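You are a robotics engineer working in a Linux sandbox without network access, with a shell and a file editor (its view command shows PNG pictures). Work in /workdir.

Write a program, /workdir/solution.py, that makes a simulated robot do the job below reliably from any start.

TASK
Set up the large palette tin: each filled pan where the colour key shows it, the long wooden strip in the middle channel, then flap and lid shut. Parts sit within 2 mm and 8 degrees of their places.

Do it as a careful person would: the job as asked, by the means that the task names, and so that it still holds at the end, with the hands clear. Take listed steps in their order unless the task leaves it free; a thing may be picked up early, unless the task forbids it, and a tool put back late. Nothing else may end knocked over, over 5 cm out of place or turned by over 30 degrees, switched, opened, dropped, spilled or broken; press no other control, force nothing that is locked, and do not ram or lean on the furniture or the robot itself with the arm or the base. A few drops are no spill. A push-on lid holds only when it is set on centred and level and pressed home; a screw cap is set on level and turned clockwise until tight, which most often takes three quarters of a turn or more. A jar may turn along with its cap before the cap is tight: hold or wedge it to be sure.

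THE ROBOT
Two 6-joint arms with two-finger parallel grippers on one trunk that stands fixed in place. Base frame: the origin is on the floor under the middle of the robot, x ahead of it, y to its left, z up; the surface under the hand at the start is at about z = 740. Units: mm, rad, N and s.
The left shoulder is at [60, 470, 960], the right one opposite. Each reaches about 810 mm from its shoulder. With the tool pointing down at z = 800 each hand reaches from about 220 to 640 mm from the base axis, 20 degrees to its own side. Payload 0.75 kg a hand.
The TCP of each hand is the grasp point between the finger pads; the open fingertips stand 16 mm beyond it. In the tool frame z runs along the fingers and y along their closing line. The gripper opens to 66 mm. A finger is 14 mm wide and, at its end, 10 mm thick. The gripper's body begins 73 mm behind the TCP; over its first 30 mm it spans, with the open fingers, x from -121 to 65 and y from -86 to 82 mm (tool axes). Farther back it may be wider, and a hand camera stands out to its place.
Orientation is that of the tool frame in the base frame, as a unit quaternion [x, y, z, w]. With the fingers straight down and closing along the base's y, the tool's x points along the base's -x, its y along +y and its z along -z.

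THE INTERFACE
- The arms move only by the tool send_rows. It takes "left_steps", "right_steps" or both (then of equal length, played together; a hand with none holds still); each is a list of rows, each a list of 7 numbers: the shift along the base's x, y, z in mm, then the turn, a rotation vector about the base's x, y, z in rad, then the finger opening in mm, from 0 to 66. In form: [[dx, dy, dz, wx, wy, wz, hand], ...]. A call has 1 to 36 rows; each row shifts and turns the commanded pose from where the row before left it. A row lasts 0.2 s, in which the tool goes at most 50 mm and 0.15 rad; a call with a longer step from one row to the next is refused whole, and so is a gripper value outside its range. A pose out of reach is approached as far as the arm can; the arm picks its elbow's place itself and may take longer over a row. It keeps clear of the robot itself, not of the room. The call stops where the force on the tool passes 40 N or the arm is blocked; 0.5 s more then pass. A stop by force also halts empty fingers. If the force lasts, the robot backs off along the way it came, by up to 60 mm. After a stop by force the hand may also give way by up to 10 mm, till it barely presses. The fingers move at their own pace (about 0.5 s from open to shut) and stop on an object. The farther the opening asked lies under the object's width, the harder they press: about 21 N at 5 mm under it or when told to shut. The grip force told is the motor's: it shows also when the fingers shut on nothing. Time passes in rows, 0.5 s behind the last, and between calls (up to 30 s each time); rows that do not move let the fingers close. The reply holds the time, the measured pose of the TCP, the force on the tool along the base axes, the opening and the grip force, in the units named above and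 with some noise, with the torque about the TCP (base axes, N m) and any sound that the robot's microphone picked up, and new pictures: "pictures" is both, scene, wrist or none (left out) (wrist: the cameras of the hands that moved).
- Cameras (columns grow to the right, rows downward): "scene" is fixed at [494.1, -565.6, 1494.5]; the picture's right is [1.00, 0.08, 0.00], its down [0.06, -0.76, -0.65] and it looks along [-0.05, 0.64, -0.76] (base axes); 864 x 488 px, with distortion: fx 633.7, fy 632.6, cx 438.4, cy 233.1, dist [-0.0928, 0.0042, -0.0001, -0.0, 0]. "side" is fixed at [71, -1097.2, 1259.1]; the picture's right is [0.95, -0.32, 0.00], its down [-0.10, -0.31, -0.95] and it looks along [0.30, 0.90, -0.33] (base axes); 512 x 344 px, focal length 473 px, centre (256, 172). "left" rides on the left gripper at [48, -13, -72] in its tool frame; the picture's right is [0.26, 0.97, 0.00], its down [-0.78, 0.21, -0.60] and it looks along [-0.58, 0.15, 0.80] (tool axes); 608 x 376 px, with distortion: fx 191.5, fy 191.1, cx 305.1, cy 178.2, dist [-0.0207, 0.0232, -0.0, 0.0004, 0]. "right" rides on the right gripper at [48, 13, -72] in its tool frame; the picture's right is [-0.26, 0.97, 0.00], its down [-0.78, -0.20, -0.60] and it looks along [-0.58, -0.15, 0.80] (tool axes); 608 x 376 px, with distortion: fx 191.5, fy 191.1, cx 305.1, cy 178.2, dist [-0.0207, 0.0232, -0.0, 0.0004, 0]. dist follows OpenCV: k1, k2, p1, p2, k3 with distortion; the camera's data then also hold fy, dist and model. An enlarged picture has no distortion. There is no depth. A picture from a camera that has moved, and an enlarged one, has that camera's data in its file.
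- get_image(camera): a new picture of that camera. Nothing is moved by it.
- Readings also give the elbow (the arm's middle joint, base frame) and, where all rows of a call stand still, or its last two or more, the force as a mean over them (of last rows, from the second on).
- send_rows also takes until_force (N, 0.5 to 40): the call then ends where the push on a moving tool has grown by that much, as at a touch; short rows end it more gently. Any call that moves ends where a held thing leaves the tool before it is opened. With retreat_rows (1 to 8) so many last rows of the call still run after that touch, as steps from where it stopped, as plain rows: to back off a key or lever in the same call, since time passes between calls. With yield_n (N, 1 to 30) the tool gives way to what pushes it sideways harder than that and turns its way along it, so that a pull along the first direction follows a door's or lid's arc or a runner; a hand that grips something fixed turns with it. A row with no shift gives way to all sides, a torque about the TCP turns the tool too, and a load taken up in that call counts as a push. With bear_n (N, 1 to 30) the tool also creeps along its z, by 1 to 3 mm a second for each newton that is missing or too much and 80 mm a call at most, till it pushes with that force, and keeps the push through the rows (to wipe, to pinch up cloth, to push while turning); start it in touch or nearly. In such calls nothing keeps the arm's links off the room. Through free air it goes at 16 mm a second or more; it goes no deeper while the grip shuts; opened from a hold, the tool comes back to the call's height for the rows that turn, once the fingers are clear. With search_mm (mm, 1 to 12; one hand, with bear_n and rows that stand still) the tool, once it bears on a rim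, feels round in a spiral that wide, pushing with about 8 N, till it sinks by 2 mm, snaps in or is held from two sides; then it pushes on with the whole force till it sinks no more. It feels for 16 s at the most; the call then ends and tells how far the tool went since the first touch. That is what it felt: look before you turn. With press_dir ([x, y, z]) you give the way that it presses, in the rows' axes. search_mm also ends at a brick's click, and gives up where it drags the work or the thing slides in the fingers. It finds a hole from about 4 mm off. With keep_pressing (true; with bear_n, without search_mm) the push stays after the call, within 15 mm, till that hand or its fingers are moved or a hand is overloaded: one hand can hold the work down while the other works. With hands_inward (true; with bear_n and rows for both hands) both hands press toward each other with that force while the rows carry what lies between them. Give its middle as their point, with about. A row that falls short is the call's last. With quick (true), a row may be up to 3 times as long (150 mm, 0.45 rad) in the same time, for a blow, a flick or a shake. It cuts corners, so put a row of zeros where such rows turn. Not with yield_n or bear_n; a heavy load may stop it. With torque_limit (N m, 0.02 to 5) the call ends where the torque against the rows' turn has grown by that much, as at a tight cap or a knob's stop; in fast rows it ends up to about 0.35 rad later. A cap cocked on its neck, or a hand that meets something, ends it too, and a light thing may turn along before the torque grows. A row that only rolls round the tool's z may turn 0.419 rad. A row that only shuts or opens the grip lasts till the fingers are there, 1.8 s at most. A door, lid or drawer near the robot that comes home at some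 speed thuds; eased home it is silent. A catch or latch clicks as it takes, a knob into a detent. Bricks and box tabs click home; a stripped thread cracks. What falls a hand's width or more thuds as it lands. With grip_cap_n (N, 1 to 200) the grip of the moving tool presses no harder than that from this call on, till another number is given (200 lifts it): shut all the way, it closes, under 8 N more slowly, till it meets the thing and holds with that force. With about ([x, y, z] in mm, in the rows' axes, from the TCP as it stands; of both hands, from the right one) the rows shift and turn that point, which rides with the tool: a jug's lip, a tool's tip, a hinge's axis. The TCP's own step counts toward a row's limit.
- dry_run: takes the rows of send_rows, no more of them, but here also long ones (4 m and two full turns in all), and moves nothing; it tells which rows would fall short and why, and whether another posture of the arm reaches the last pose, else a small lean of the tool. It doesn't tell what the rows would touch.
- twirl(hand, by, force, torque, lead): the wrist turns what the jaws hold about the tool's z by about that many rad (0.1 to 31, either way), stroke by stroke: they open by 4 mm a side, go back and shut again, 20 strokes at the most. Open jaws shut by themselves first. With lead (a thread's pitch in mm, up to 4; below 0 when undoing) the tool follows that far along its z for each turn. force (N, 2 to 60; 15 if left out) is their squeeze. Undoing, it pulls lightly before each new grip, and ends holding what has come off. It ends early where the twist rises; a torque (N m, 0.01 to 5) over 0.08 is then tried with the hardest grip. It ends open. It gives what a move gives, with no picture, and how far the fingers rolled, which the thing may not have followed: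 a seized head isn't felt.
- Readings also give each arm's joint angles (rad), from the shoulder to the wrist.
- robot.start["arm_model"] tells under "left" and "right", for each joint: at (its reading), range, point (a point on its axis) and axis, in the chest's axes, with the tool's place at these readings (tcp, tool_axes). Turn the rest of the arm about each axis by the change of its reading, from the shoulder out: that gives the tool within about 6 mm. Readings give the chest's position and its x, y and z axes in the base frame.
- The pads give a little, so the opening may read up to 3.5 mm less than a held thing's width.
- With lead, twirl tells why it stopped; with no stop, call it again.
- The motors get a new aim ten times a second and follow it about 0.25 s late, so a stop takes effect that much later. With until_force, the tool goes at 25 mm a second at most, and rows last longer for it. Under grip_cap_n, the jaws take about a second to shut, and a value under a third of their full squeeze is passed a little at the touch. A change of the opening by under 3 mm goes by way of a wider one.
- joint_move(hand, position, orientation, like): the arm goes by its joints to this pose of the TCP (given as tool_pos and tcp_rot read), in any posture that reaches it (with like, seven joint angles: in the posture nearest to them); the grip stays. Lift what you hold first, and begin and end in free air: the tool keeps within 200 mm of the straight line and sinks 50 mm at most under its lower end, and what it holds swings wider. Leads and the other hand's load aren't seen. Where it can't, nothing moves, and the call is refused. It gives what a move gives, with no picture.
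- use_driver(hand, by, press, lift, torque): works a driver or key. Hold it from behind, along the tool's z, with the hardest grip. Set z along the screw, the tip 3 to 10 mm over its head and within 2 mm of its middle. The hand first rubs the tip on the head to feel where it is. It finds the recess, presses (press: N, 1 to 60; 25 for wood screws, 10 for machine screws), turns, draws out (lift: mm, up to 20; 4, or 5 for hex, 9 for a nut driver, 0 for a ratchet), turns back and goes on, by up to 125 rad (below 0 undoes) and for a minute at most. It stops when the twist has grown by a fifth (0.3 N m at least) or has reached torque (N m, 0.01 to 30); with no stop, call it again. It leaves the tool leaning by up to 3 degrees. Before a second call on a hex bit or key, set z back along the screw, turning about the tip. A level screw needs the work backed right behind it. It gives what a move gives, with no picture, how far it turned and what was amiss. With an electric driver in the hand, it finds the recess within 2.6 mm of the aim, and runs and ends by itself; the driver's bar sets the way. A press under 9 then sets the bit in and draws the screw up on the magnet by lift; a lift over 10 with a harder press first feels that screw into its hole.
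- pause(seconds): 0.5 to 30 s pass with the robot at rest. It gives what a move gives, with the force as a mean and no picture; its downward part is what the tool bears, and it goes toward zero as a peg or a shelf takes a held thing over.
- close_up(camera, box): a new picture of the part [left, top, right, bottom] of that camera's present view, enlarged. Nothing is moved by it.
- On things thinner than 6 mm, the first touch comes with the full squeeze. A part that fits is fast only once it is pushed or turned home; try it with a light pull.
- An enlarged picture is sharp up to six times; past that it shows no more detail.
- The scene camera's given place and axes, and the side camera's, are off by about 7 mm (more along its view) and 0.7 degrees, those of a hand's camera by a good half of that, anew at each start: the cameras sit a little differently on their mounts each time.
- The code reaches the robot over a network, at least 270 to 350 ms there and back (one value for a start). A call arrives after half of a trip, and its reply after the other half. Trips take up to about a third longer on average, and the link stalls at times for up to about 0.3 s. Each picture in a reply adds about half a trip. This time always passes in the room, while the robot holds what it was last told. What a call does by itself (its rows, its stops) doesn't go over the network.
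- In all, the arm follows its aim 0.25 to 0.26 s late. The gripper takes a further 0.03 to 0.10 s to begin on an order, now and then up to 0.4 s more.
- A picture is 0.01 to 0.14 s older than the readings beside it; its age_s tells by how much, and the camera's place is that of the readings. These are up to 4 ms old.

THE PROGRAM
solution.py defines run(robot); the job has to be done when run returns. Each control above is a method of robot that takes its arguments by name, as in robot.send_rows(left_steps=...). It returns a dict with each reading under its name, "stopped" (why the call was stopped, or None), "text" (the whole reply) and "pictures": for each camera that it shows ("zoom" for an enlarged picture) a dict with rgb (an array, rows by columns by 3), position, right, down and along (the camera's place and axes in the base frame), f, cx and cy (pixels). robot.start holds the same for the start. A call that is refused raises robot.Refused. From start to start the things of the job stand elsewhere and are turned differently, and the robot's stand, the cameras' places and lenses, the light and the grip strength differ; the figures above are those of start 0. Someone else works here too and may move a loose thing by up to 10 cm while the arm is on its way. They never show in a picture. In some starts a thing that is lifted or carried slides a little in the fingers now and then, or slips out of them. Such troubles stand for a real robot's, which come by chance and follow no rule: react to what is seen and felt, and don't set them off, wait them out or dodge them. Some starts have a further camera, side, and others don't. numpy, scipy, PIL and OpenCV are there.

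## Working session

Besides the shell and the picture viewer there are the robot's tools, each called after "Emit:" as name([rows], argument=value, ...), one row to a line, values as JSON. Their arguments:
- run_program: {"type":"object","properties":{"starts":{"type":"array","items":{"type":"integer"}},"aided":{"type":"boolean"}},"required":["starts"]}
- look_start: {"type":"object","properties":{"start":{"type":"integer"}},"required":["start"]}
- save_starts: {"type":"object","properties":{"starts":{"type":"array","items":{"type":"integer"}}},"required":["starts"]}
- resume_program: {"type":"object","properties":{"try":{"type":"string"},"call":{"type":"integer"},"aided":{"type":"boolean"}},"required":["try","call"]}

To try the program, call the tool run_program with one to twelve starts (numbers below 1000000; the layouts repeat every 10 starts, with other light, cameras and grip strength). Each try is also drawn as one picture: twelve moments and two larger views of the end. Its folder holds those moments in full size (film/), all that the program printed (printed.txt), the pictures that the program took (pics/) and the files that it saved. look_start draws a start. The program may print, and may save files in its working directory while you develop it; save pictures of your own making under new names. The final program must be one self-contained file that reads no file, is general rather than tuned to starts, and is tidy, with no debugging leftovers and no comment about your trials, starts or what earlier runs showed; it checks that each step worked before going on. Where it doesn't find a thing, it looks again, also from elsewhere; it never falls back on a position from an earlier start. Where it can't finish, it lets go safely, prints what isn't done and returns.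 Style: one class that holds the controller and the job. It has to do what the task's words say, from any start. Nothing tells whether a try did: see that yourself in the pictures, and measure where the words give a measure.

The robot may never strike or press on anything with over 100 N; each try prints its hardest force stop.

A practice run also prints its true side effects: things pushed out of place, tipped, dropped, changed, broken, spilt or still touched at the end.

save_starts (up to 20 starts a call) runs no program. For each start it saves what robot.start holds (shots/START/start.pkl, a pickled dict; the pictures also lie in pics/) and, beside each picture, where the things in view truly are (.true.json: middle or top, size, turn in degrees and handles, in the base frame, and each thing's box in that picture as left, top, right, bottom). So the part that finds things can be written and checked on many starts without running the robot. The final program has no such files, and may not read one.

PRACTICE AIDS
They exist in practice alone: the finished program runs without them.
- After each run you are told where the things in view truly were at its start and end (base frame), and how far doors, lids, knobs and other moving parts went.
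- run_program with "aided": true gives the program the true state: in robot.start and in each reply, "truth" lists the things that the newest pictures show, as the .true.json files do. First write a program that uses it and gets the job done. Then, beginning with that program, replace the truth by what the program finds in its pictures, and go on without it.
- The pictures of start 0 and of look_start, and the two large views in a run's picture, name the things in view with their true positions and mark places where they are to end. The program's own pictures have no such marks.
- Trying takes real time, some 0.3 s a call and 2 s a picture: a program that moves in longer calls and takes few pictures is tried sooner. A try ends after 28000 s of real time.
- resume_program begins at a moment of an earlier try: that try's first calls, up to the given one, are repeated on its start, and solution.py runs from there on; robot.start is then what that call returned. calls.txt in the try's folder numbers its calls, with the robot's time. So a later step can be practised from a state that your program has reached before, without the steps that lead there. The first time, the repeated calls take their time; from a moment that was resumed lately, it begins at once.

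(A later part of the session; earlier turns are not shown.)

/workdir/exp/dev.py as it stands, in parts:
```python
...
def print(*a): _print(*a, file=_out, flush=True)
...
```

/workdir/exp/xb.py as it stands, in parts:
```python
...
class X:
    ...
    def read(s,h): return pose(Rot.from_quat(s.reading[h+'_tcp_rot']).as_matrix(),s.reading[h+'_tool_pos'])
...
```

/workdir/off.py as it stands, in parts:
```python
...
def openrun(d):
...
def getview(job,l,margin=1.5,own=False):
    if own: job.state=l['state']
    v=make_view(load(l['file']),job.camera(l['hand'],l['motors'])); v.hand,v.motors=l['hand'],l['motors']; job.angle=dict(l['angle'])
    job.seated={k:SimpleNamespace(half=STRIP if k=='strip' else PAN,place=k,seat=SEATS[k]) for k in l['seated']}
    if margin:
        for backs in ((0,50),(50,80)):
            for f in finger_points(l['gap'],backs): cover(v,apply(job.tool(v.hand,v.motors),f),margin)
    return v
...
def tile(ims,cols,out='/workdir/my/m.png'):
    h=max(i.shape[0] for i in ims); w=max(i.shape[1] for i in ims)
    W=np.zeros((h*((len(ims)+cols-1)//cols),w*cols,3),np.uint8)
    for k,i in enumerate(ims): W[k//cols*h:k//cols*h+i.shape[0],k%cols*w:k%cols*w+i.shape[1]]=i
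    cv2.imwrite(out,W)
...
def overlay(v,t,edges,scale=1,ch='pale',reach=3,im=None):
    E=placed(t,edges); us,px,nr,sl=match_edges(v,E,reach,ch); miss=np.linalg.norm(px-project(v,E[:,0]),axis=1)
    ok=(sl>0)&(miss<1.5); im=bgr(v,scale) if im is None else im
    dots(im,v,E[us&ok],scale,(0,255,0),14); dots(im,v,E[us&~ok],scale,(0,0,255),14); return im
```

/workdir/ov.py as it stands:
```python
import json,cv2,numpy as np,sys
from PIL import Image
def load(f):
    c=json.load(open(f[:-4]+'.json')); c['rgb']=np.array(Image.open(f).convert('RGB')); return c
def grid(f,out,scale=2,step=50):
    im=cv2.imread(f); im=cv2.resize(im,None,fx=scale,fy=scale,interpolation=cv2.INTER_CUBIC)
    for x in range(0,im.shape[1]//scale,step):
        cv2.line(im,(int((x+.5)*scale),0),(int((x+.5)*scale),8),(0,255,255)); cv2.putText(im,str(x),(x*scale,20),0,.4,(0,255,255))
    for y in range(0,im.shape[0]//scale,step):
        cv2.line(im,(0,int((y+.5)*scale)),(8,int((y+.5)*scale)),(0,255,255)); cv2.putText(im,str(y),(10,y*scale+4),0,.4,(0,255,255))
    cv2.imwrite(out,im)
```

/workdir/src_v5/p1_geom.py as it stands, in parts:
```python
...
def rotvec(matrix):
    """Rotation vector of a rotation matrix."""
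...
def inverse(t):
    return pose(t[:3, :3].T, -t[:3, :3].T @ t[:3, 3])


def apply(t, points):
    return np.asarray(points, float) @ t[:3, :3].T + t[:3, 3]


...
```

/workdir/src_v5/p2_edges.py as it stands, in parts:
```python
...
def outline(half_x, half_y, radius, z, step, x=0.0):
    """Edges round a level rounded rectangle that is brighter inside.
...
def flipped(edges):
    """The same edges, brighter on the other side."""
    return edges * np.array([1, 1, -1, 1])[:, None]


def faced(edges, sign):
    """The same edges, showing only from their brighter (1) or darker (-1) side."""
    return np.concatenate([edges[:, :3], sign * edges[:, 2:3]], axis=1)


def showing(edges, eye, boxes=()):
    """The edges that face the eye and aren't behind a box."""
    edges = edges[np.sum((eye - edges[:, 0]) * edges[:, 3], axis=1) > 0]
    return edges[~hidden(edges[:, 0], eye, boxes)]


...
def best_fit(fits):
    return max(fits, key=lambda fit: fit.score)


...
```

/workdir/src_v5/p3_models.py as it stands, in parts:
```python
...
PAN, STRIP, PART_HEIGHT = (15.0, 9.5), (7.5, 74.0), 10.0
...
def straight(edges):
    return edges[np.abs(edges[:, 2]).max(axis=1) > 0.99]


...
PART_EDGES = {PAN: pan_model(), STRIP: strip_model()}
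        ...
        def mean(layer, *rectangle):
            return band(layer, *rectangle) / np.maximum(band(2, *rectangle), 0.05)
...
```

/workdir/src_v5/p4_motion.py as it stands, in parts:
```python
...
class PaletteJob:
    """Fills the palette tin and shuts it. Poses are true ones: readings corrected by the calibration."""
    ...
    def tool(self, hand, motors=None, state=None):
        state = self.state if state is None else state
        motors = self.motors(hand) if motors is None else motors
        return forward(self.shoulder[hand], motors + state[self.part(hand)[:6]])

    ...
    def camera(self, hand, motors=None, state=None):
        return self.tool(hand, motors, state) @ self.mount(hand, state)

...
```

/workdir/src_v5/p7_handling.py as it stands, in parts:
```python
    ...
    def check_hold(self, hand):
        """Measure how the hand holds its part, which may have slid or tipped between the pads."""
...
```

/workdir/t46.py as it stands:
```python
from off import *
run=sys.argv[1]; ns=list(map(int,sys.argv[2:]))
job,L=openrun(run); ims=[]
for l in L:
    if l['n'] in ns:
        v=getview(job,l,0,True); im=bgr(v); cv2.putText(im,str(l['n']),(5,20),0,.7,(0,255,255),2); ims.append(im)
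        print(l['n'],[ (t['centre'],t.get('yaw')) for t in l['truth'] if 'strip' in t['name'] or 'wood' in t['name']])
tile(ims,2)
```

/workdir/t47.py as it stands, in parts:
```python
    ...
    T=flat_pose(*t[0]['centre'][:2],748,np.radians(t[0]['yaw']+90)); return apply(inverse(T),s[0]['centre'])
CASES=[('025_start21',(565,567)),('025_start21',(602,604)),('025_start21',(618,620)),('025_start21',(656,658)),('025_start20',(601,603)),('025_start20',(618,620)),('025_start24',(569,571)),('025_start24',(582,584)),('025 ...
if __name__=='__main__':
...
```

View /workdir/my/m.png

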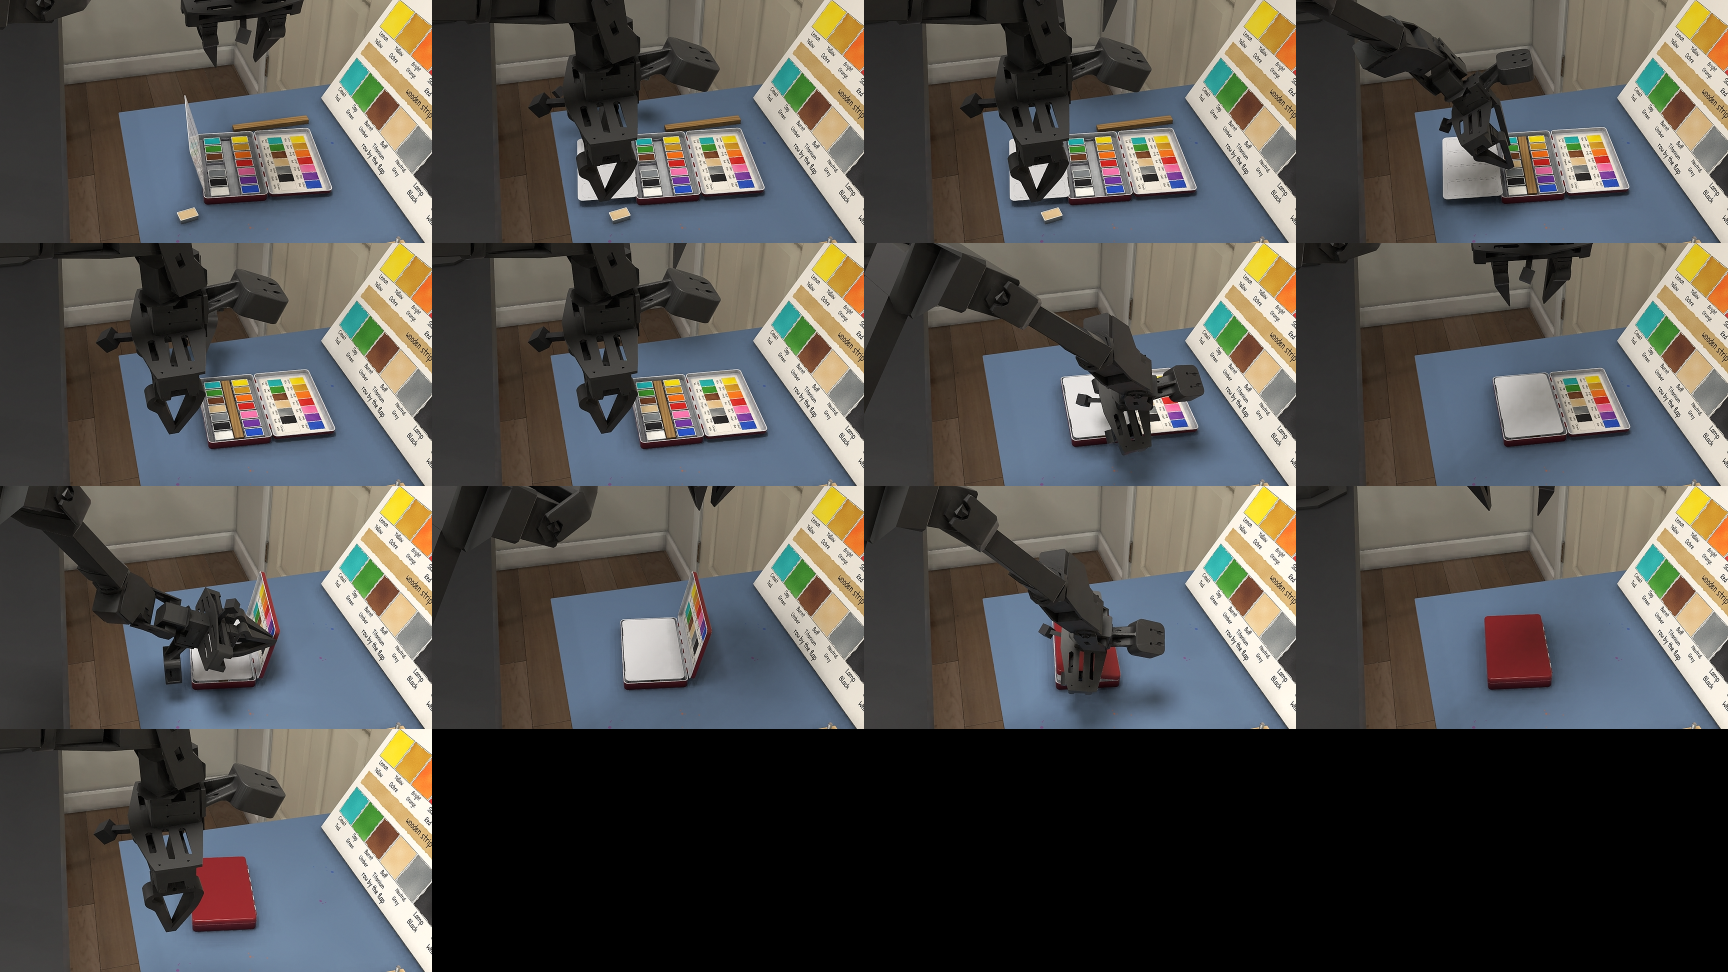

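```bash
cd /workdir; sed -n 58,66p runs/025_start23/dev.txt | cut -c1-220; grep -n -B3 -A6 "see_leaf flap 0" runs/025_start20/dev.txt | head -12| cut -c1-220; python3 t46.py 025_start23 382 387 638 651; python3 - <<'E'
from off import *
job,L=openrun('025_start23')
for l in L:
    if l['n'] in (380,382,387,638,651): print(l['n'],l['hand'],l['gap'],job.tool(l['hand'],l['motors'],l['state'])[:3].round(2).tolist(),[(t['name'],t['centre'],t.get('now')) for t in l['truth'] if 'tin' in t['name'] or t['centre'][2]<746])
E
```

```text
[800s #341] MOVE 13 [600.   64.2 740. ] left w 30.0 lean 26 gap 42.0 c 3.7 [374.   8.]
[855s #359]   locate 13 True [373.7   8.  740. ] [(1.0, 328)]
[855s #359] MOVE 13 [373.7   8.  740. ] right w 30.0 lean -7 gap 42.0 c 1.8 seat
[883s #369]   hold [ 0.1  0.8 -1.5] [2.1 0.  0.1]
[893s #374]   release [-0.6 -0.1 12.2] [-0.2  0.1 -0. ]
[907s #380]   locate 13 True SEATED [(0.99, 326)]
[926s #387]   NEW STAND [444.3 -93.2  -7.8] [-3.1 13.4]
[926s #387]   see_leaf flap 78 (0.92, 251)
[926s #388]    shot [(None, [447.0, -94.0, 748.0], -98.0)]
56-[815s #364]   hold [-0.2  0.4 -0.8] [12.8  2.5  0. ]
57-[819s #365]   release [-0.7  0.1 13.6] [-13.3  -2.5   0.2]
58-[832s #371]   locate 6 True SEATED [(0.7, 228)]
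59:[856s #379]   see_leaf flap 0 (0.96, 273)
60-[856s #380]    shot [(None, [434.0, -51.0, 748.0], -89.0), (180.0, [337.0, -53.0, 757.0], None)]
61-[875s #387] LEAF left c 0.2 {'side': 1, 'radius': 70, 'flip': 1, 'roll': 1, 'axis': [0.0, -0.69, -0.72], 'cost': 0.0, 'name': ('flap', True, 1, 70)} [ 3.9 -0.7  0.8] 55.7
62-[881s #389]    shot [(None, [435.0, -55.0, 748.0], -86.0)]
63-[893s #393]   NEW STAND [430.8 -52.5   3.9] [ 1.8 -2.8]
64-[893s #393]   see_leaf flap 88 (0.97, 276)
65-[893s #394]    shot [(None, [435.0, -55.0, 748.0], -86.0)]
--
77-[1112s #475]   locate 10 True [278.6  69.9 740. ] [(1.0, 328)]
382 [([555.0, 6.0, 745.0], -1.0)]
387 [([555.0, 6.0, 745.0], -1.0)]
638 [([450.0, -92.0, 748.0], -95.0)]
651 [([430.0, -90.0, 748.0], -99.0)]
380 right 49.9 [[-0.84, -0.02, 0.54, 456.38], [-0.02, 1.0, 0.02, -176.83], [-0.54, 0.01, -0.84, 846.5]] [('large palette tin', [450.0, -108.0, 748.0], None), ('filled pan', [351.0, -193.0, 745.0], None), ('long wooden strip', [555.0, 6.0, 745.0], None)]
382 right 55.8 [[-1.0, -0.03, -0.02, 333.58], [-0.04, 0.72, 0.69, -179.01], [-0.01, 0.69, -0.72, 817.19]] [('large palette tin', [450.0, -108.0, 748.0], None), ('filled pan', [351.0, -193.0, 745.0], None), ('long wooden strip', [555.0, 6.0, 745.0], None)]
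387 right 55.9 [[0.03, -1.0, -0.01, 433.84], [-0.96, -0.03, 0.27, -141.4], [-0.27, -0.0, -0.96, 998.89]] [('large palette tin', [447.0, -94.0, 748.0], None), ('filled pan', [354.0, -190.0, 745.0], None), ('long wooden strip', [555.0, 6.0, 745.0], None)]
638 right 15.4 [[0.99, -0.09, 0.09, 566.8], [-0.09, -1.0, -0.01, -191.3], [0.09, 0.0, -1.0, 795.61]] [('large palette tin', [451.0, -92.0, 748.0], None)]
651 right 21.6 [[-0.08, -1.0, 0.03, 464.25], [-0.96, 0.08, 0.28, -126.14], [-0.28, -0.01, -0.96, 1000.15]] [('large palette tin', [431.0, -90.0, 748.0], None)]
```

View /workdir/my/m.png

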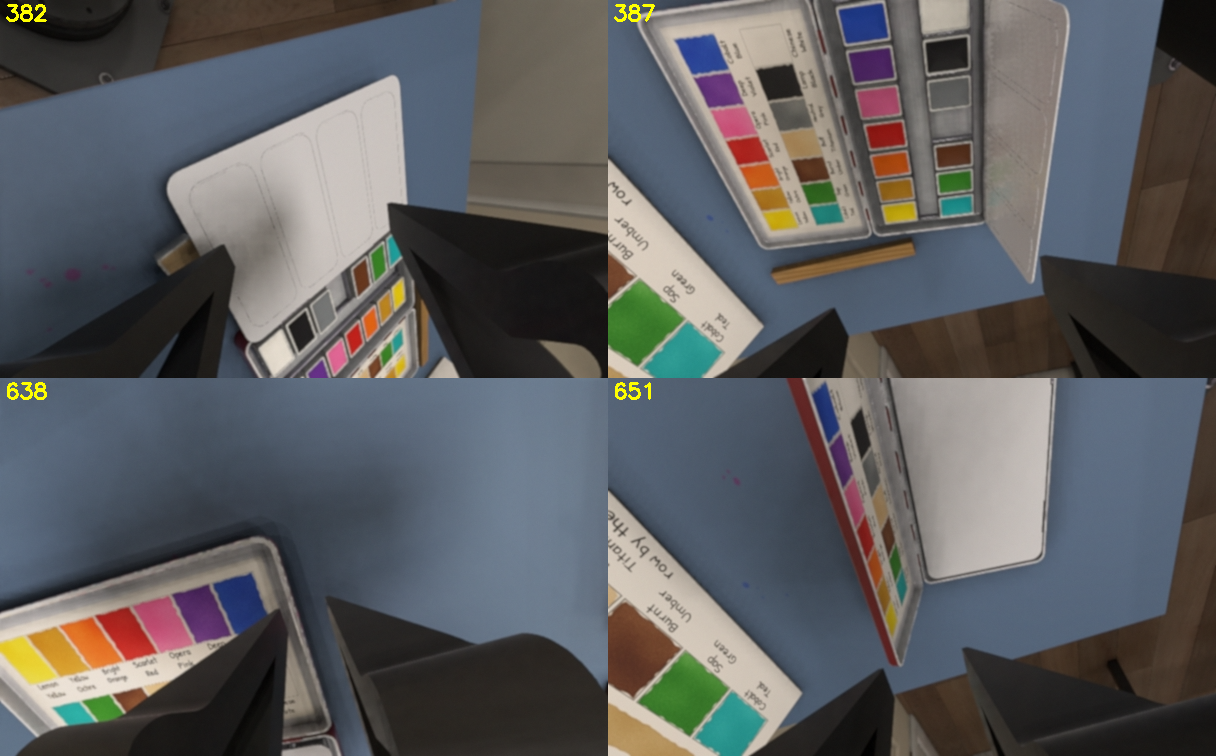

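```bash
cd /workdir; cat > t48.py <<'E'
from off import *
ims=[]
for run,ns in (('025_start24',(354,364,369,373)),('025_start20',(341,364)),('025_start21',(321,330,335))):
    job,L=openrun(run)
    for l in L:
        if l['n'] in ns:
            v=getview(job,l,0,True); t=job.tool(v.hand,v.motors)@l['held']['hold']
            im=overlay(v,t,showing(PART_EDGES[PAN],apply(inverse(t),v.camera[:3,3]))); cv2.putText(im,str(l['n']),(5,20),0,.7,(0,255,255),2); ims.append(im)
tile(ims,3)
E
python3 t48.py
```

```text
(no output)
```

View /workdir/my/m.png

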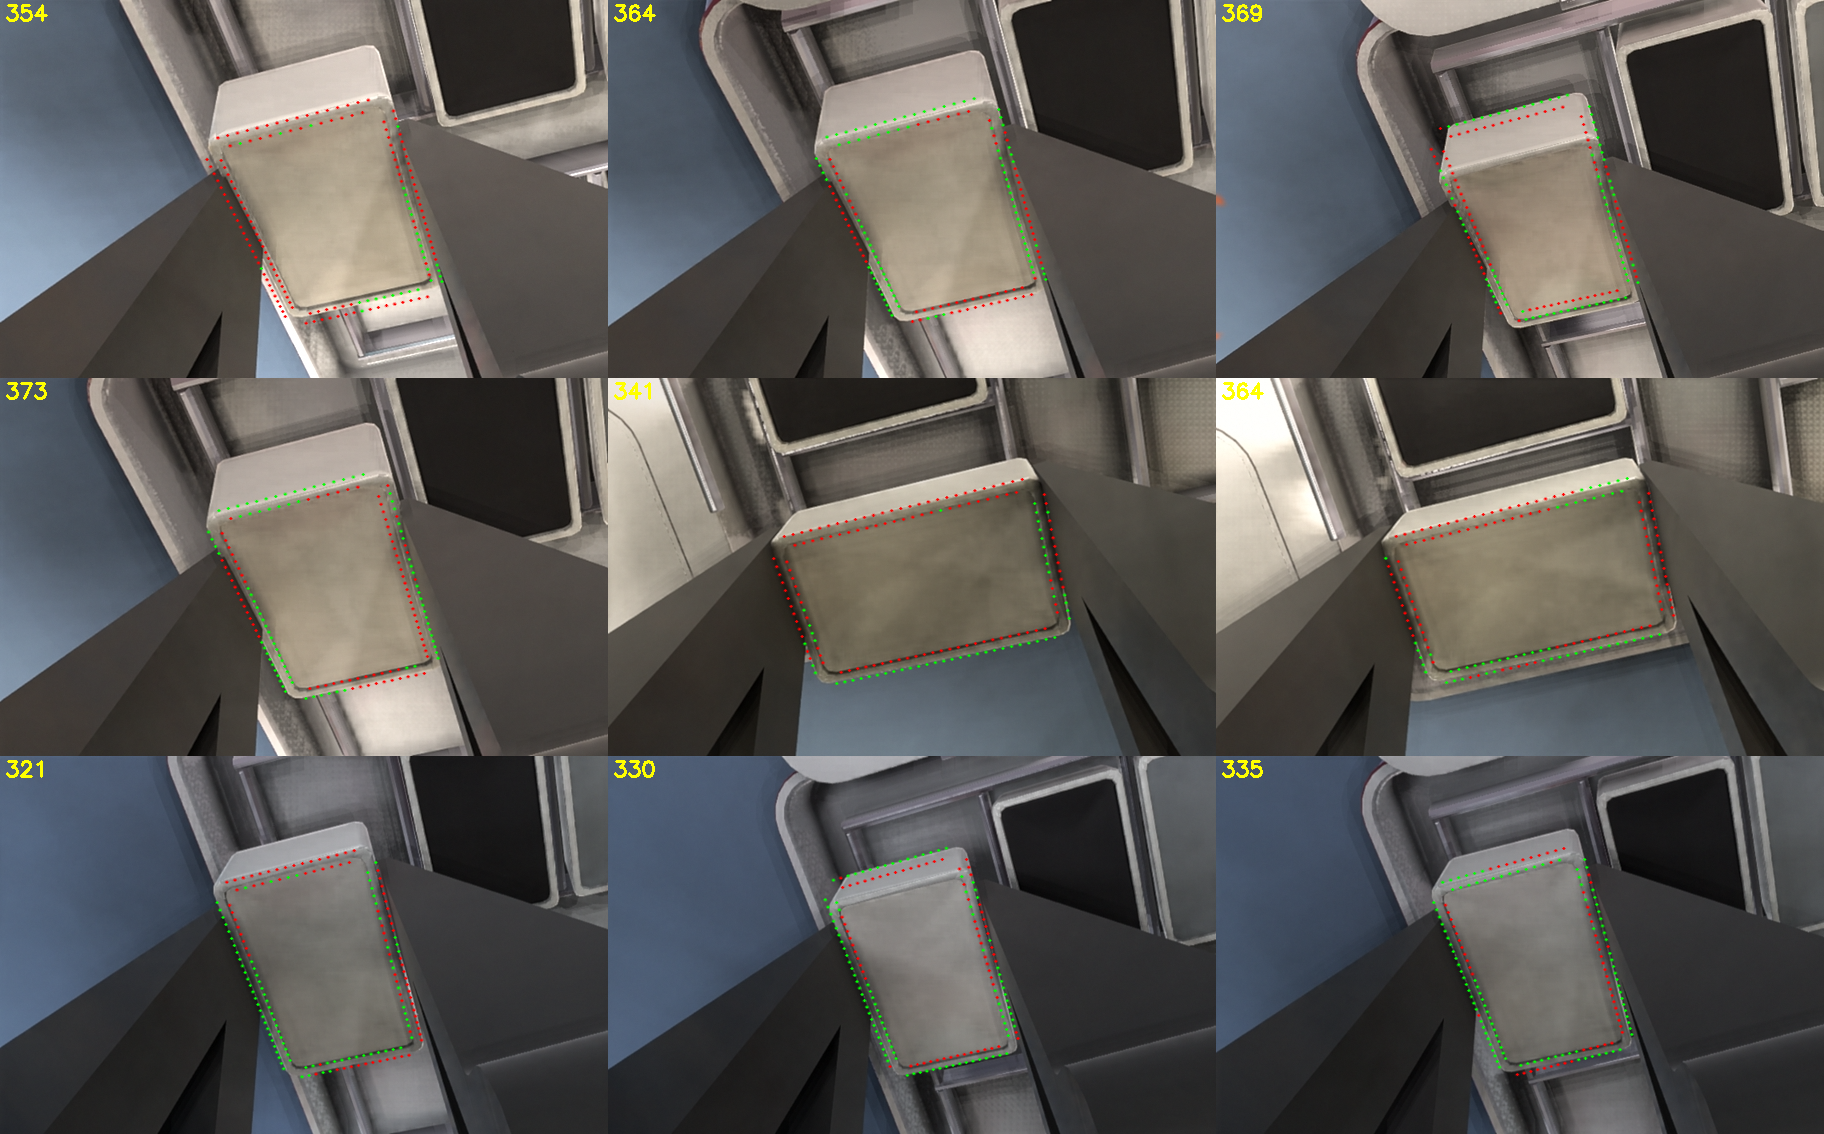

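```bash
cd /workdir; cat > t49.py <<'E'
from off import *
far=faced(outline(14.9, 9.4, 1.5, 10, 1.), 1); near=faced(outline(15, 9.5, 1.5, 9.8, 1.), -1)
inner=np.concatenate([faced(flipped(outline(13.75, 8.25, 1.2, 9.6, 1.)), -1), faced(flipped(outline(13.85, 8.35, 1.2, 10, 1.)), 1)])
foot=faced(outline(14.95, 9.45, 1.5, 0.4, 1.), -1)
M={'now':[far,near,inner],'sil':[far,foot],'sil+in':[far,foot,inner],'all':[far,foot,inner,near]}
M={k:straight(np.concatenate(v)) for k,v in M.items()}
res={k:{} for k in M}
for run in sorted(glob.glob('runs/025*'))+sorted(glob.glob('runs/024*')):
    job,L=openrun(run); first=None; prev=None
    for i,l in enumerate(L):
        h=l['held']
        if not h: first=None; continue
        if h['half']!=PAN: continue
        if first is None: first=h['hold']; k=0
        if np.ptp(l['points'],axis=0).max()>70: continue
        if h['place'] not in (6,4,3,7) or (h['place']!=6 and k>0): continue
        k+=1
        v=getview(job,l,0,True); job.view_of=lambda *a,**k:v; job.tool=lambda hand,*a:PaletteJob.tool(job,hand,v.motors) if not a else PaletteJob.tool(job,hand,*a)
        line=''
        for name,E in M.items():
            PART_EDGES[PAN]=E; th=SimpleNamespace(**h); th.hold=first; job.held[v.hand]=th; job.check_hold(v.hand)
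            d=inverse(first)@th.hold; d=np.r_[apply(d,(0,0,0)),rotvec(d)*57.3]; res[name].setdefault(h['place'],[]).append(d)
            line+=' |'+' '.join('%5.1f'%x for x in d[:5])
        if h['place']==6: print(run[-7:],l['n'],line)
for name in M:
    for p,D in res[name].items(): D=np.array(D); print(name,p,len(D),'rms',np.sqrt((D**2).mean(0)),'unseen',(np.abs(D).max(1)<1e-6).sum())
E
python3 t49.py
```

```text
start20 320  | -0.1   0.5  -0.5   4.6   0.5 | -0.1   0.3  -1.5   2.0   0.5 |  0.1   0.1  -0.1   2.5   0.8 | -0.1   0.6  -0.5   5.0   0.5
start20 341  | -0.0   2.3  -1.0  14.5   2.2 |  0.3  -1.0  -2.3 -24.4   0.2 | -0.0   0.9   0.0   9.4  -0.2 | -0.0   0.9   0.1   9.4  -0.2
start20 346  |  0.1   0.5  -0.6   1.9   0.4 | -0.0   1.2  -0.9   7.5   2.3 | -0.2   0.8   0.0   5.5   1.6 | -0.1   0.9  -0.3   4.7   1.1
start20 351  | -0.0   2.3  -0.3  15.5  -0.5 |  0.2   1.3  -1.4   6.6  -1.0 |  0.2   0.9  -0.3   4.4  -1.5 | -0.1   1.0  -0.2   9.4  -0.1
start20 359  |  0.4   0.9  -0.9   2.2  -1.6 |  0.0   1.1  -0.7   7.8   0.4 | -0.2   0.8   0.0   5.5   1.5 |  0.2   0.9  -0.7   2.6  -0.5
start20 364  | -0.0   2.4  -0.2  15.8  -0.5 |  0.3   1.9  -2.4  16.3   0.4 | -0.1   0.9   0.2   9.4   0.2 | -0.1   1.0   0.2   9.4   0.2
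start21 302  |  0.2   0.2  -0.5   1.7  -0.7 |  1.6   0.5  -2.7  -0.5  -1.2 |  1.9   0.5  -2.7  -1.7  -5.0 |  1.2   0.5  -1.4   2.1  -3.2
start21 321  | -2.8   0.5   1.2   1.1  -3.6 |  0.0  -0.6  -1.8  -0.7   7.9 |  0.7  -0.5  -0.6  -2.2  -0.2 |  0.1  -0.4   0.2  -3.6   2.3
start21 324  | -0.3  -0.3   0.6  -3.2   3.2 |  1.3  -0.6  -2.1   0.1  -1.2 | -1.2  -0.0   1.8  -4.5   6.8 | -0.0  -0.4   0.3  -3.8   2.7
start21 330  | -0.1  -0.3   0.2  -2.9  -2.8 |  1.4  -0.6  -2.1   0.3  -1.6 |  1.9  -0.8  -2.3  -0.5  -6.1 |  0.4  -0.5  -0.5  -1.9   2.2
start21 335  | -1.5   0.8   1.6   3.3  -9.1 |  0.6  -1.2  -2.6  -3.0   6.5 |  1.7  -0.6  -1.9   0.5  -6.0 |  0.1  -0.5   0.1  -3.1   2.4
start23 307  |  0.4   0.0  -0.2   0.5  -0.3 |  2.3   0.9  -2.4   1.4   3.0 |  2.7   0.8  -1.9   0.7  -0.9 |  2.9   0.6  -1.9   0.1  -1.6
start23 326  | -1.5   0.1  -1.3   0.1  -0.2 |  1.5  -0.3  -3.8   1.4  -1.9 |  1.4  -0.3  -2.7  -0.2  -6.0 |  1.3  -0.2  -1.6  -2.1 -13.4
start23 330  |  0.1   0.0  -1.4  -0.5  -1.7 |  1.5  -0.3  -3.7   1.3  -3.0 |  1.4  -0.3  -2.7  -0.4  -5.9 |  1.4  -0.3  -2.1  -2.1 -13.5
start23 334  | -0.4  -0.2  -0.8  -2.0   5.8 |  1.6  -0.3  -3.9   1.5  -4.2 |  1.4  -0.3  -2.7  -0.4  -6.0 |  1.4  -0.3  -2.0  -2.1 -13.4
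start24 337  |  3.3  -0.5  -1.7  -0.6   0.1 |  2.4  -0.8  -2.2  -0.5   1.9 |  3.1  -0.7  -2.0  -0.2  -0.7 |  2.9  -0.6  -1.8  -0.5  -0.7
start24 354  | -1.1  -0.2  -0.4  -0.4 -14.1 | -2.7  -0.6   1.4  -1.6  10.5 |  1.1   0.4   1.5   0.7  -9.9 |  1.6  -0.4   1.3  -3.4 -10.1
start24 358  |  0.7  -0.1  -1.6  -0.7  -0.5 |  3.4  -0.7  -3.9  -0.3  -0.6 |  2.3  -0.7  -2.7  -2.7   0.3 |  3.6  -0.8  -4.1  -0.4  -2.9
start24 364  |  0.9   0.5  -2.1   2.2 -16.9 |  2.1  -0.7  -3.7  -2.3   4.7 |  3.2  -0.8  -3.5  -3.1  -1.8 |  4.5  -1.0  -4.7  -2.6  -4.0
start24 369  |  0.5   0.0  -1.6  -0.4  -0.4 |  2.1  -0.8  -3.8  -1.5   4.7 |  3.9  -0.7  -4.4   0.8  -3.1 |  4.0  -0.8  -4.5   0.2  -3.6
start24 373  |  0.8   0.5  -2.2   2.2 -16.8 |  2.5  -0.9  -4.3  -1.9   4.2 |  3.8  -0.7  -3.6  -3.2  -6.1 |  4.5  -1.0  -4.9  -2.8  -4.1
start24 378  |  2.6  -0.6  -3.6   0.1  -2.0 |  3.8  -0.8  -4.6  -0.5  -1.7 |  4.6  -1.2  -5.2  -3.9  -4.2 |  4.8  -1.3  -5.4  -3.3  -4.3
start25 337  |  0.3   0.9  -0.4  -0.8  -0.9 | -0.1   1.3  -1.6  -8.2   0.3 |  0.1   0.6  -0.1  -3.9  -0.2 | -0.1   1.4  -0.7  -2.2  -0.1
start25 340  |  0.2   1.2  -0.6  -0.6  -1.1 |  0.1  -0.7  -0.8   0.1   0.0 |  0.2   0.8  -0.7   2.5  -0.9 | -0.1   2.2  -1.2  -0.3   0.4
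start28 84  | -2.0  -0.1   0.5  -0.5  -6.7 | -0.5   0.2   0.5   2.7   8.9 | -2.0  -0.3   2.4   3.3  11.4 |  1.1   0.2   0.0   1.3   1.6
start28 89  | -0.2  -0.4   2.5   1.8  11.7 |  2.7   1.2  -3.4   1.1   3.1 |  0.3  -0.1   0.9   0.9   2.8 |  1.1   0.3  -0.1   1.1   1.1
start28 94  |  0.1  -0.3   2.3   2.1  13.2 | -1.0   0.1   1.0   2.7   9.6 |  0.4  -0.0   0.7   0.7   2.7 |  0.3   0.1   0.7   1.8   3.3
now 4 6 rms [0.42 0.4  0.43 1.35 1.39 0.39] unseen 0
now 3 7 rms [1.14 0.25 0.99 0.63 1.88 0.12] unseen 0
now 7 7 rms [0.21 0.83 0.59 2.79 1.06 0.34] unseen 0
now 6 27 rms [1.19 0.91 1.41 5.4  6.91 1.12] unseen 0
sil 4 6 rms [1.49 0.52 1.77 1.54 8.1  0.55] unseen 0
sil 3 7 rms [2.72 0.5  3.52 1.4  6.17 1.65] unseen 0
sil 7 7 rms [0.72 1.25 0.83 5.1  4.15 0.59] unseen 0
sil 6 27 rms [1.74 0.88 2.72 6.5  4.36 1.16] unseen 0
sil+in 4 6 rms [1.24 0.43 1.51 2.1  3.59 0.39] unseen 0
sil+in 3 7 rms [1.97 0.45 1.75 2.46 3.04 0.12] unseen 0
sil+in 7 7 rms [0.5  1.12 0.96 2.38 2.34 0.44] unseen 0
sil+in 6 27 rms [1.99 0.65 2.26 3.7  4.62 1.03] unseen 0
all 4 6 rms [1.24 0.36 1.29 1.67 6.44 0.51] unseen 0
all 3 7 rms [2.62 0.51 2.01 1.92 3.03 0.29] unseen 0
all 7 7 rms [0.32 1.14 0.92 2.46 1.54 0.49] unseen 0
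all 6 27 rms [2.12 0.83 2.26 3.97 5.34 0.66] unseen 0
```

```bash
cd /workdir; python3 - <<'E'
s=open('t49.py').read()
s=s.replace("M={'now':[far,near,inner],'sil':[far,foot],'sil+in':[far,foot,inner],'all':[far,foot,inner,near]}","M={'now':[far,near,inner],'nonear':[far,inner],'flip':[far,inner,flipped(near)]}")
s=s.replace("line+=' |'+","line+=' | %.2f '%BF[-1].share+").replace("res={k","BF=[]; _b=best_fit\ndef best_fit(f):\n    BF.append(_b(f)); return BF[-1]\nimport off; off.best_fit=best_fit\nres={k")
s=s.replace("d=np.r_[apply(d,(0,0,0)),rotvec(d)*57.3]","d=np.r_[apply(d,(0,0,0)),rotvec(d)*57.3,BF[-1].share]").replace("h['place'] not in (6,4,3,7) or","").replace("'unseen',(np.abs(D).max(1)<1e-6).sum()","'min share %.2f'%D[:,6].min()")
open('t49.py','w').write(s)
E
python3 t49.py
```

```text
start20 320  | 0.93  -0.1   0.5  -0.5   4.6   0.5 | 0.95  -0.2   1.0  -0.6   7.2   1.4 | 0.96  -0.1   1.0  -0.5   7.6   1.8
start20 341  | 0.71  -0.0   2.3  -1.0  14.5   2.2 | 0.85   0.0   2.3  -1.0  14.4   2.1 | 0.78   0.4   0.8  -0.9   1.9   0.1
start20 346  | 0.89   0.1   0.5  -0.6   1.9   0.4 | 0.95   0.0   0.6  -0.5   3.5   0.6 | 0.79  -0.0   0.6  -0.5   3.5   0.6
start20 351  | 0.68  -0.0   2.3  -0.3  15.5  -0.5 | 0.82   0.0   2.3  -0.3  15.7  -0.9 | 0.74  -0.1  -0.1   0.7  -0.0   0.2
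start20 359  | 0.76   0.4   0.9  -0.9   2.2  -1.6 | 0.93   0.1   0.9  -0.5   5.0  -0.1 | 0.79   0.0   0.9  -0.4   5.5   0.0
start20 364  | 0.66  -0.0   2.4  -0.2  15.8  -0.5 | 0.76   0.0   2.6  -0.3  16.4  -0.7 | 0.74   0.4   1.2  -1.1   2.8  -0.2
start21 302  | 0.79   0.2   0.2  -0.5   1.7  -0.7 | 0.86  -2.3  -0.6   2.9   3.1   2.5 | 0.79   0.6  -0.0  -1.0  -1.2   1.8
start21 321  | 0.77  -2.8   0.5   1.2   1.1  -3.6 | 0.83  -3.2   0.9   4.2  -3.3   1.6 | 0.80   0.3  -0.0  -0.2   0.2  -0.9
start21 324  | 0.80  -0.3  -0.3   0.6  -3.2   3.2 | 0.79  -1.2   0.2   2.7  -4.4  13.0 | 0.80  -0.4  -0.3   0.6  -3.9   2.0
start21 330  | 0.80  -0.1  -0.3   0.2  -2.9  -2.8 | 0.74  -1.3   0.2   2.0  -3.2   8.1 | 0.77  -0.4  -0.3   0.7  -4.0   1.8
start21 335  | 0.68  -1.5   0.8   1.6   3.3  -9.1 | 0.82  -4.9   0.8   4.6  -4.1   7.2 | 0.76  -0.5  -0.3   0.8  -3.6   1.9
start23 307  | 0.84   0.4   0.0  -0.2   0.5  -0.3 | 0.90   0.4   0.1  -0.4   1.0  -2.3 | 0.89   0.9   0.2  -0.5   1.2  -0.2
start23 326  | 0.67  -1.5   0.1  -1.3   0.1  -0.2 | 0.74  -2.2   0.7   2.8  -3.0   2.7 | 0.67  -0.0  -0.1  -0.8  -2.5   2.8
start23 330  | 0.71   0.1   0.0  -1.4  -0.5  -1.7 | 0.76   0.2  -0.3  -1.3  -3.0  -2.5 | 0.66   0.9  -0.5  -2.9  -1.5   1.4
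start23 334  | 0.76  -0.4  -0.2  -0.8  -2.0   5.8 | 0.82   0.2  -0.5  -1.3  -3.7  -2.7 | 0.76   0.0  -0.6  -1.1  -4.8   2.9
start24 337  | 0.74   3.3  -0.5  -1.7  -0.6   0.1 | 0.82   0.7   0.4   0.1  -1.2   4.5 | 0.78  -0.9   0.4  -0.0  -0.7   0.1
start24 354  | 0.54  -1.1  -0.2  -0.4  -0.4 -14.1 | 0.74  -0.8  -0.1  -1.5  -0.6   2.2 | 0.71   0.4   0.2  -0.9   0.8   0.9
start24 358  | 0.79   0.7  -0.1  -1.6  -0.7  -0.5 | 0.69   2.1  -0.0  -0.3  -2.8  14.7 | 0.71   1.1  -0.3  -1.5  -1.9   1.6
start24 364  | 0.56   0.9   0.5  -2.1   2.2 -16.9 | 0.76  -0.9   0.0  -1.5  -0.3   2.1 | 0.70   0.8   0.2  -1.3   0.6   0.4
start24 369  | 0.77   0.5   0.0  -1.6  -0.4  -0.4 | 0.85  -0.2   0.5  -0.9   1.8  -1.4 | 0.77   0.6   0.2  -1.3   0.9   0.9
start24 373  | 0.54   0.8   0.5  -2.2   2.2 -16.8 | 0.74   0.2   0.3  -1.2   1.1  -2.0 | 0.68   0.7   0.2  -1.4   0.7   0.5
start24 378  | 0.71   2.6  -0.6  -3.6   0.1  -2.0 | 0.78   0.4  -0.1  -1.4  -1.9  -0.8 | 0.64   0.1  -0.0  -0.9  -1.7   2.2
start25 337  | 0.80   0.3   0.9  -0.4  -0.8  -0.9 | 0.83   0.2   0.5  -0.4   2.4  -0.6 | 0.78   0.1   1.0  -0.7  -0.6  -0.0
start25 340  | 0.79   0.2   1.2  -0.6  -0.6  -1.1 | 0.83   0.2   0.8  -0.7   2.6  -0.9 | 0.77   0.0   1.4  -0.9  -0.5  -0.1
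start28 84  | 0.66  -2.0  -0.1   0.5  -0.5  -6.7 | 0.79   0.1  -0.4   2.1   1.8  11.1 | 0.71  -1.1   0.1   0.5   1.6   4.6
start28 89  | 0.70  -0.2  -0.4   2.5   1.8  11.7 | 0.78  -0.2  -0.4   2.5   1.8  11.8 | 0.72  -0.0  -0.4   2.4   1.9  12.5
start28 94  | 0.69   0.1  -0.3   2.3   2.1  13.2 | 0.78  -0.1  -0.3   2.2   1.9  11.3 | 0.80  -0.1   0.1   0.9   1.9   0.8
now 1 7 rms [0.8  0.17 0.6  0.64 1.69 0.19 0.88] min share 0.77
now 4 6 rms [0.42 0.4  0.43 1.35 1.39 0.39 0.85] min share 0.73
now 2 7 rms [0.63 0.23 0.58 0.81 1.09 0.19 0.89] min share 0.80
now 12 7 rms [0.93 0.21 0.6  0.65 1.13 0.24 0.9 ] min share 0.80
now 5 6 rms [0.74 0.29 0.17 0.6  0.5  0.17 0.92] min share 0.83
now 0 6 rms [0.48 0.45 0.61 2.09 4.25 0.55 0.85] min share 0.79
now 11 6 rms [0.4  0.53 0.7  1.36 0.77 0.12 0.86] min share 0.74
now 9 5 rms [0.42 0.48 0.54 2.55 0.71 0.4  0.84] min share 0.77
now 3 7 rms [1.14 0.25 0.99 0.63 1.88 0.12 0.84] min share 0.63
now 7 7 rms [0.21 0.83 0.59 2.79 1.06 0.34 0.94] min share 0.80
now 6 27 rms [1.19 0.91 1.41 5.4  6.91 1.12 0.74] min share 0.54
now 13 12 rms [0.51 0.89 1.02 0.84 0.55 0.6  0.9 ] min share 0.77
now 8 8 rms [0.54 0.28 0.5  0.71 1.23 0.68 0.87] min share 0.72
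now 10 8 rms [0.55 0.39 0.54 1.17 1.23 0.49 0.91] min share 0.83
nonear 1 7 rms [0.85 0.1  0.74 0.55 1.15 0.17 0.94] min share 0.90
nonear 4 6 rms [0.87 0.3  0.74 1.34 3.68 0.42 0.88] min share 0.79
nonear 2 7 rms [0.74 0.16 0.68 0.66 1.25 0.19 0.93] min share 0.80
nonear 12 7 rms [0.82 0.12 0.71 0.51 1.33 0.2  0.95] min share 0.86
nonear 5 6 rms [0.78 0.28 0.23 0.61 0.55 0.2  0.96] min share 0.88
nonear 0 6 rms [0.72 0.37 1.03 2.01 1.45 0.19 0.86] min share 0.83
nonear 11 6 rms [0.46 0.51 0.76 1.3  0.81 0.13 0.9 ] min share 0.83
nonear 9 5 rms [0.51 0.44 0.61 2.29 0.87 0.37 0.94] min share 0.87
nonear 3 7 rms [1.25 0.21 1.09 1.05 2.87 0.39 0.9 ] min share 0.73
nonear 7 7 rms [0.3  0.85 0.57 2.86 1.55 0.3  0.97] min share 0.87
nonear 6 27 rms [1.42 0.94 1.9  5.95 6.   1.7  0.81] min share 0.69
nonear 13 12 rms [0.51 0.9  1.   0.92 0.5  0.63 0.95] min share 0.80
nonear 8 8 rms [0.56 0.28 0.54 0.88 1.28 0.69 0.93] min share 0.84
nonear 10 8 rms [0.49 0.26 0.56 0.63 0.93 0.38 0.95] min share 0.88
flip 1 7 rms [1.01 0.22 0.94 1.16 1.63 0.33 0.91] min share 0.88
flip 4 6 rms [1.03 0.35 0.89 1.81 3.91 0.54 0.85] min share 0.77
flip 2 7 rms [0.95 0.13 0.87 2.09 1.44 0.35 0.91] min share 0.81
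flip 12 7 rms [1.4  0.22 1.17 1.09 2.11 0.47 0.91] min share 0.80
flip 5 6 rms [0.97 0.3  0.61 0.67 2.21 0.6  0.93] min share 0.82
flip 0 6 rms [1.04 0.25 1.08 1.31 3.35 0.36 0.86] min share 0.80
flip 11 6 rms [0.63 0.55 1.   1.41 0.83 0.16 0.89] min share 0.85
flip 9 5 rms [0.64 0.69 0.84 3.73 0.87 0.41 0.93] min share 0.87
flip 3 7 rms [1.43 0.22 1.44 1.21 1.59 0.26 0.88] min share 0.76
flip 7 7 rms [0.23 0.73 0.45 3.44 1.15 0.3  0.91] min share 0.82
flip 6 27 rms [0.54 0.57 1.11 2.79 2.88 0.76 0.76] min share 0.64
flip 13 12 rms [0.68 0.92 0.98 1.11 1.69 0.8  0.9 ] min share 0.76
flip 8 8 rms [0.6  0.4  0.73 1.57 2.24 0.96 0.9 ] min share 0.79
flip 10 8 rms [0.62 0.27 0.68 0.67 1.05 0.36 0.93] min share 0.90
```

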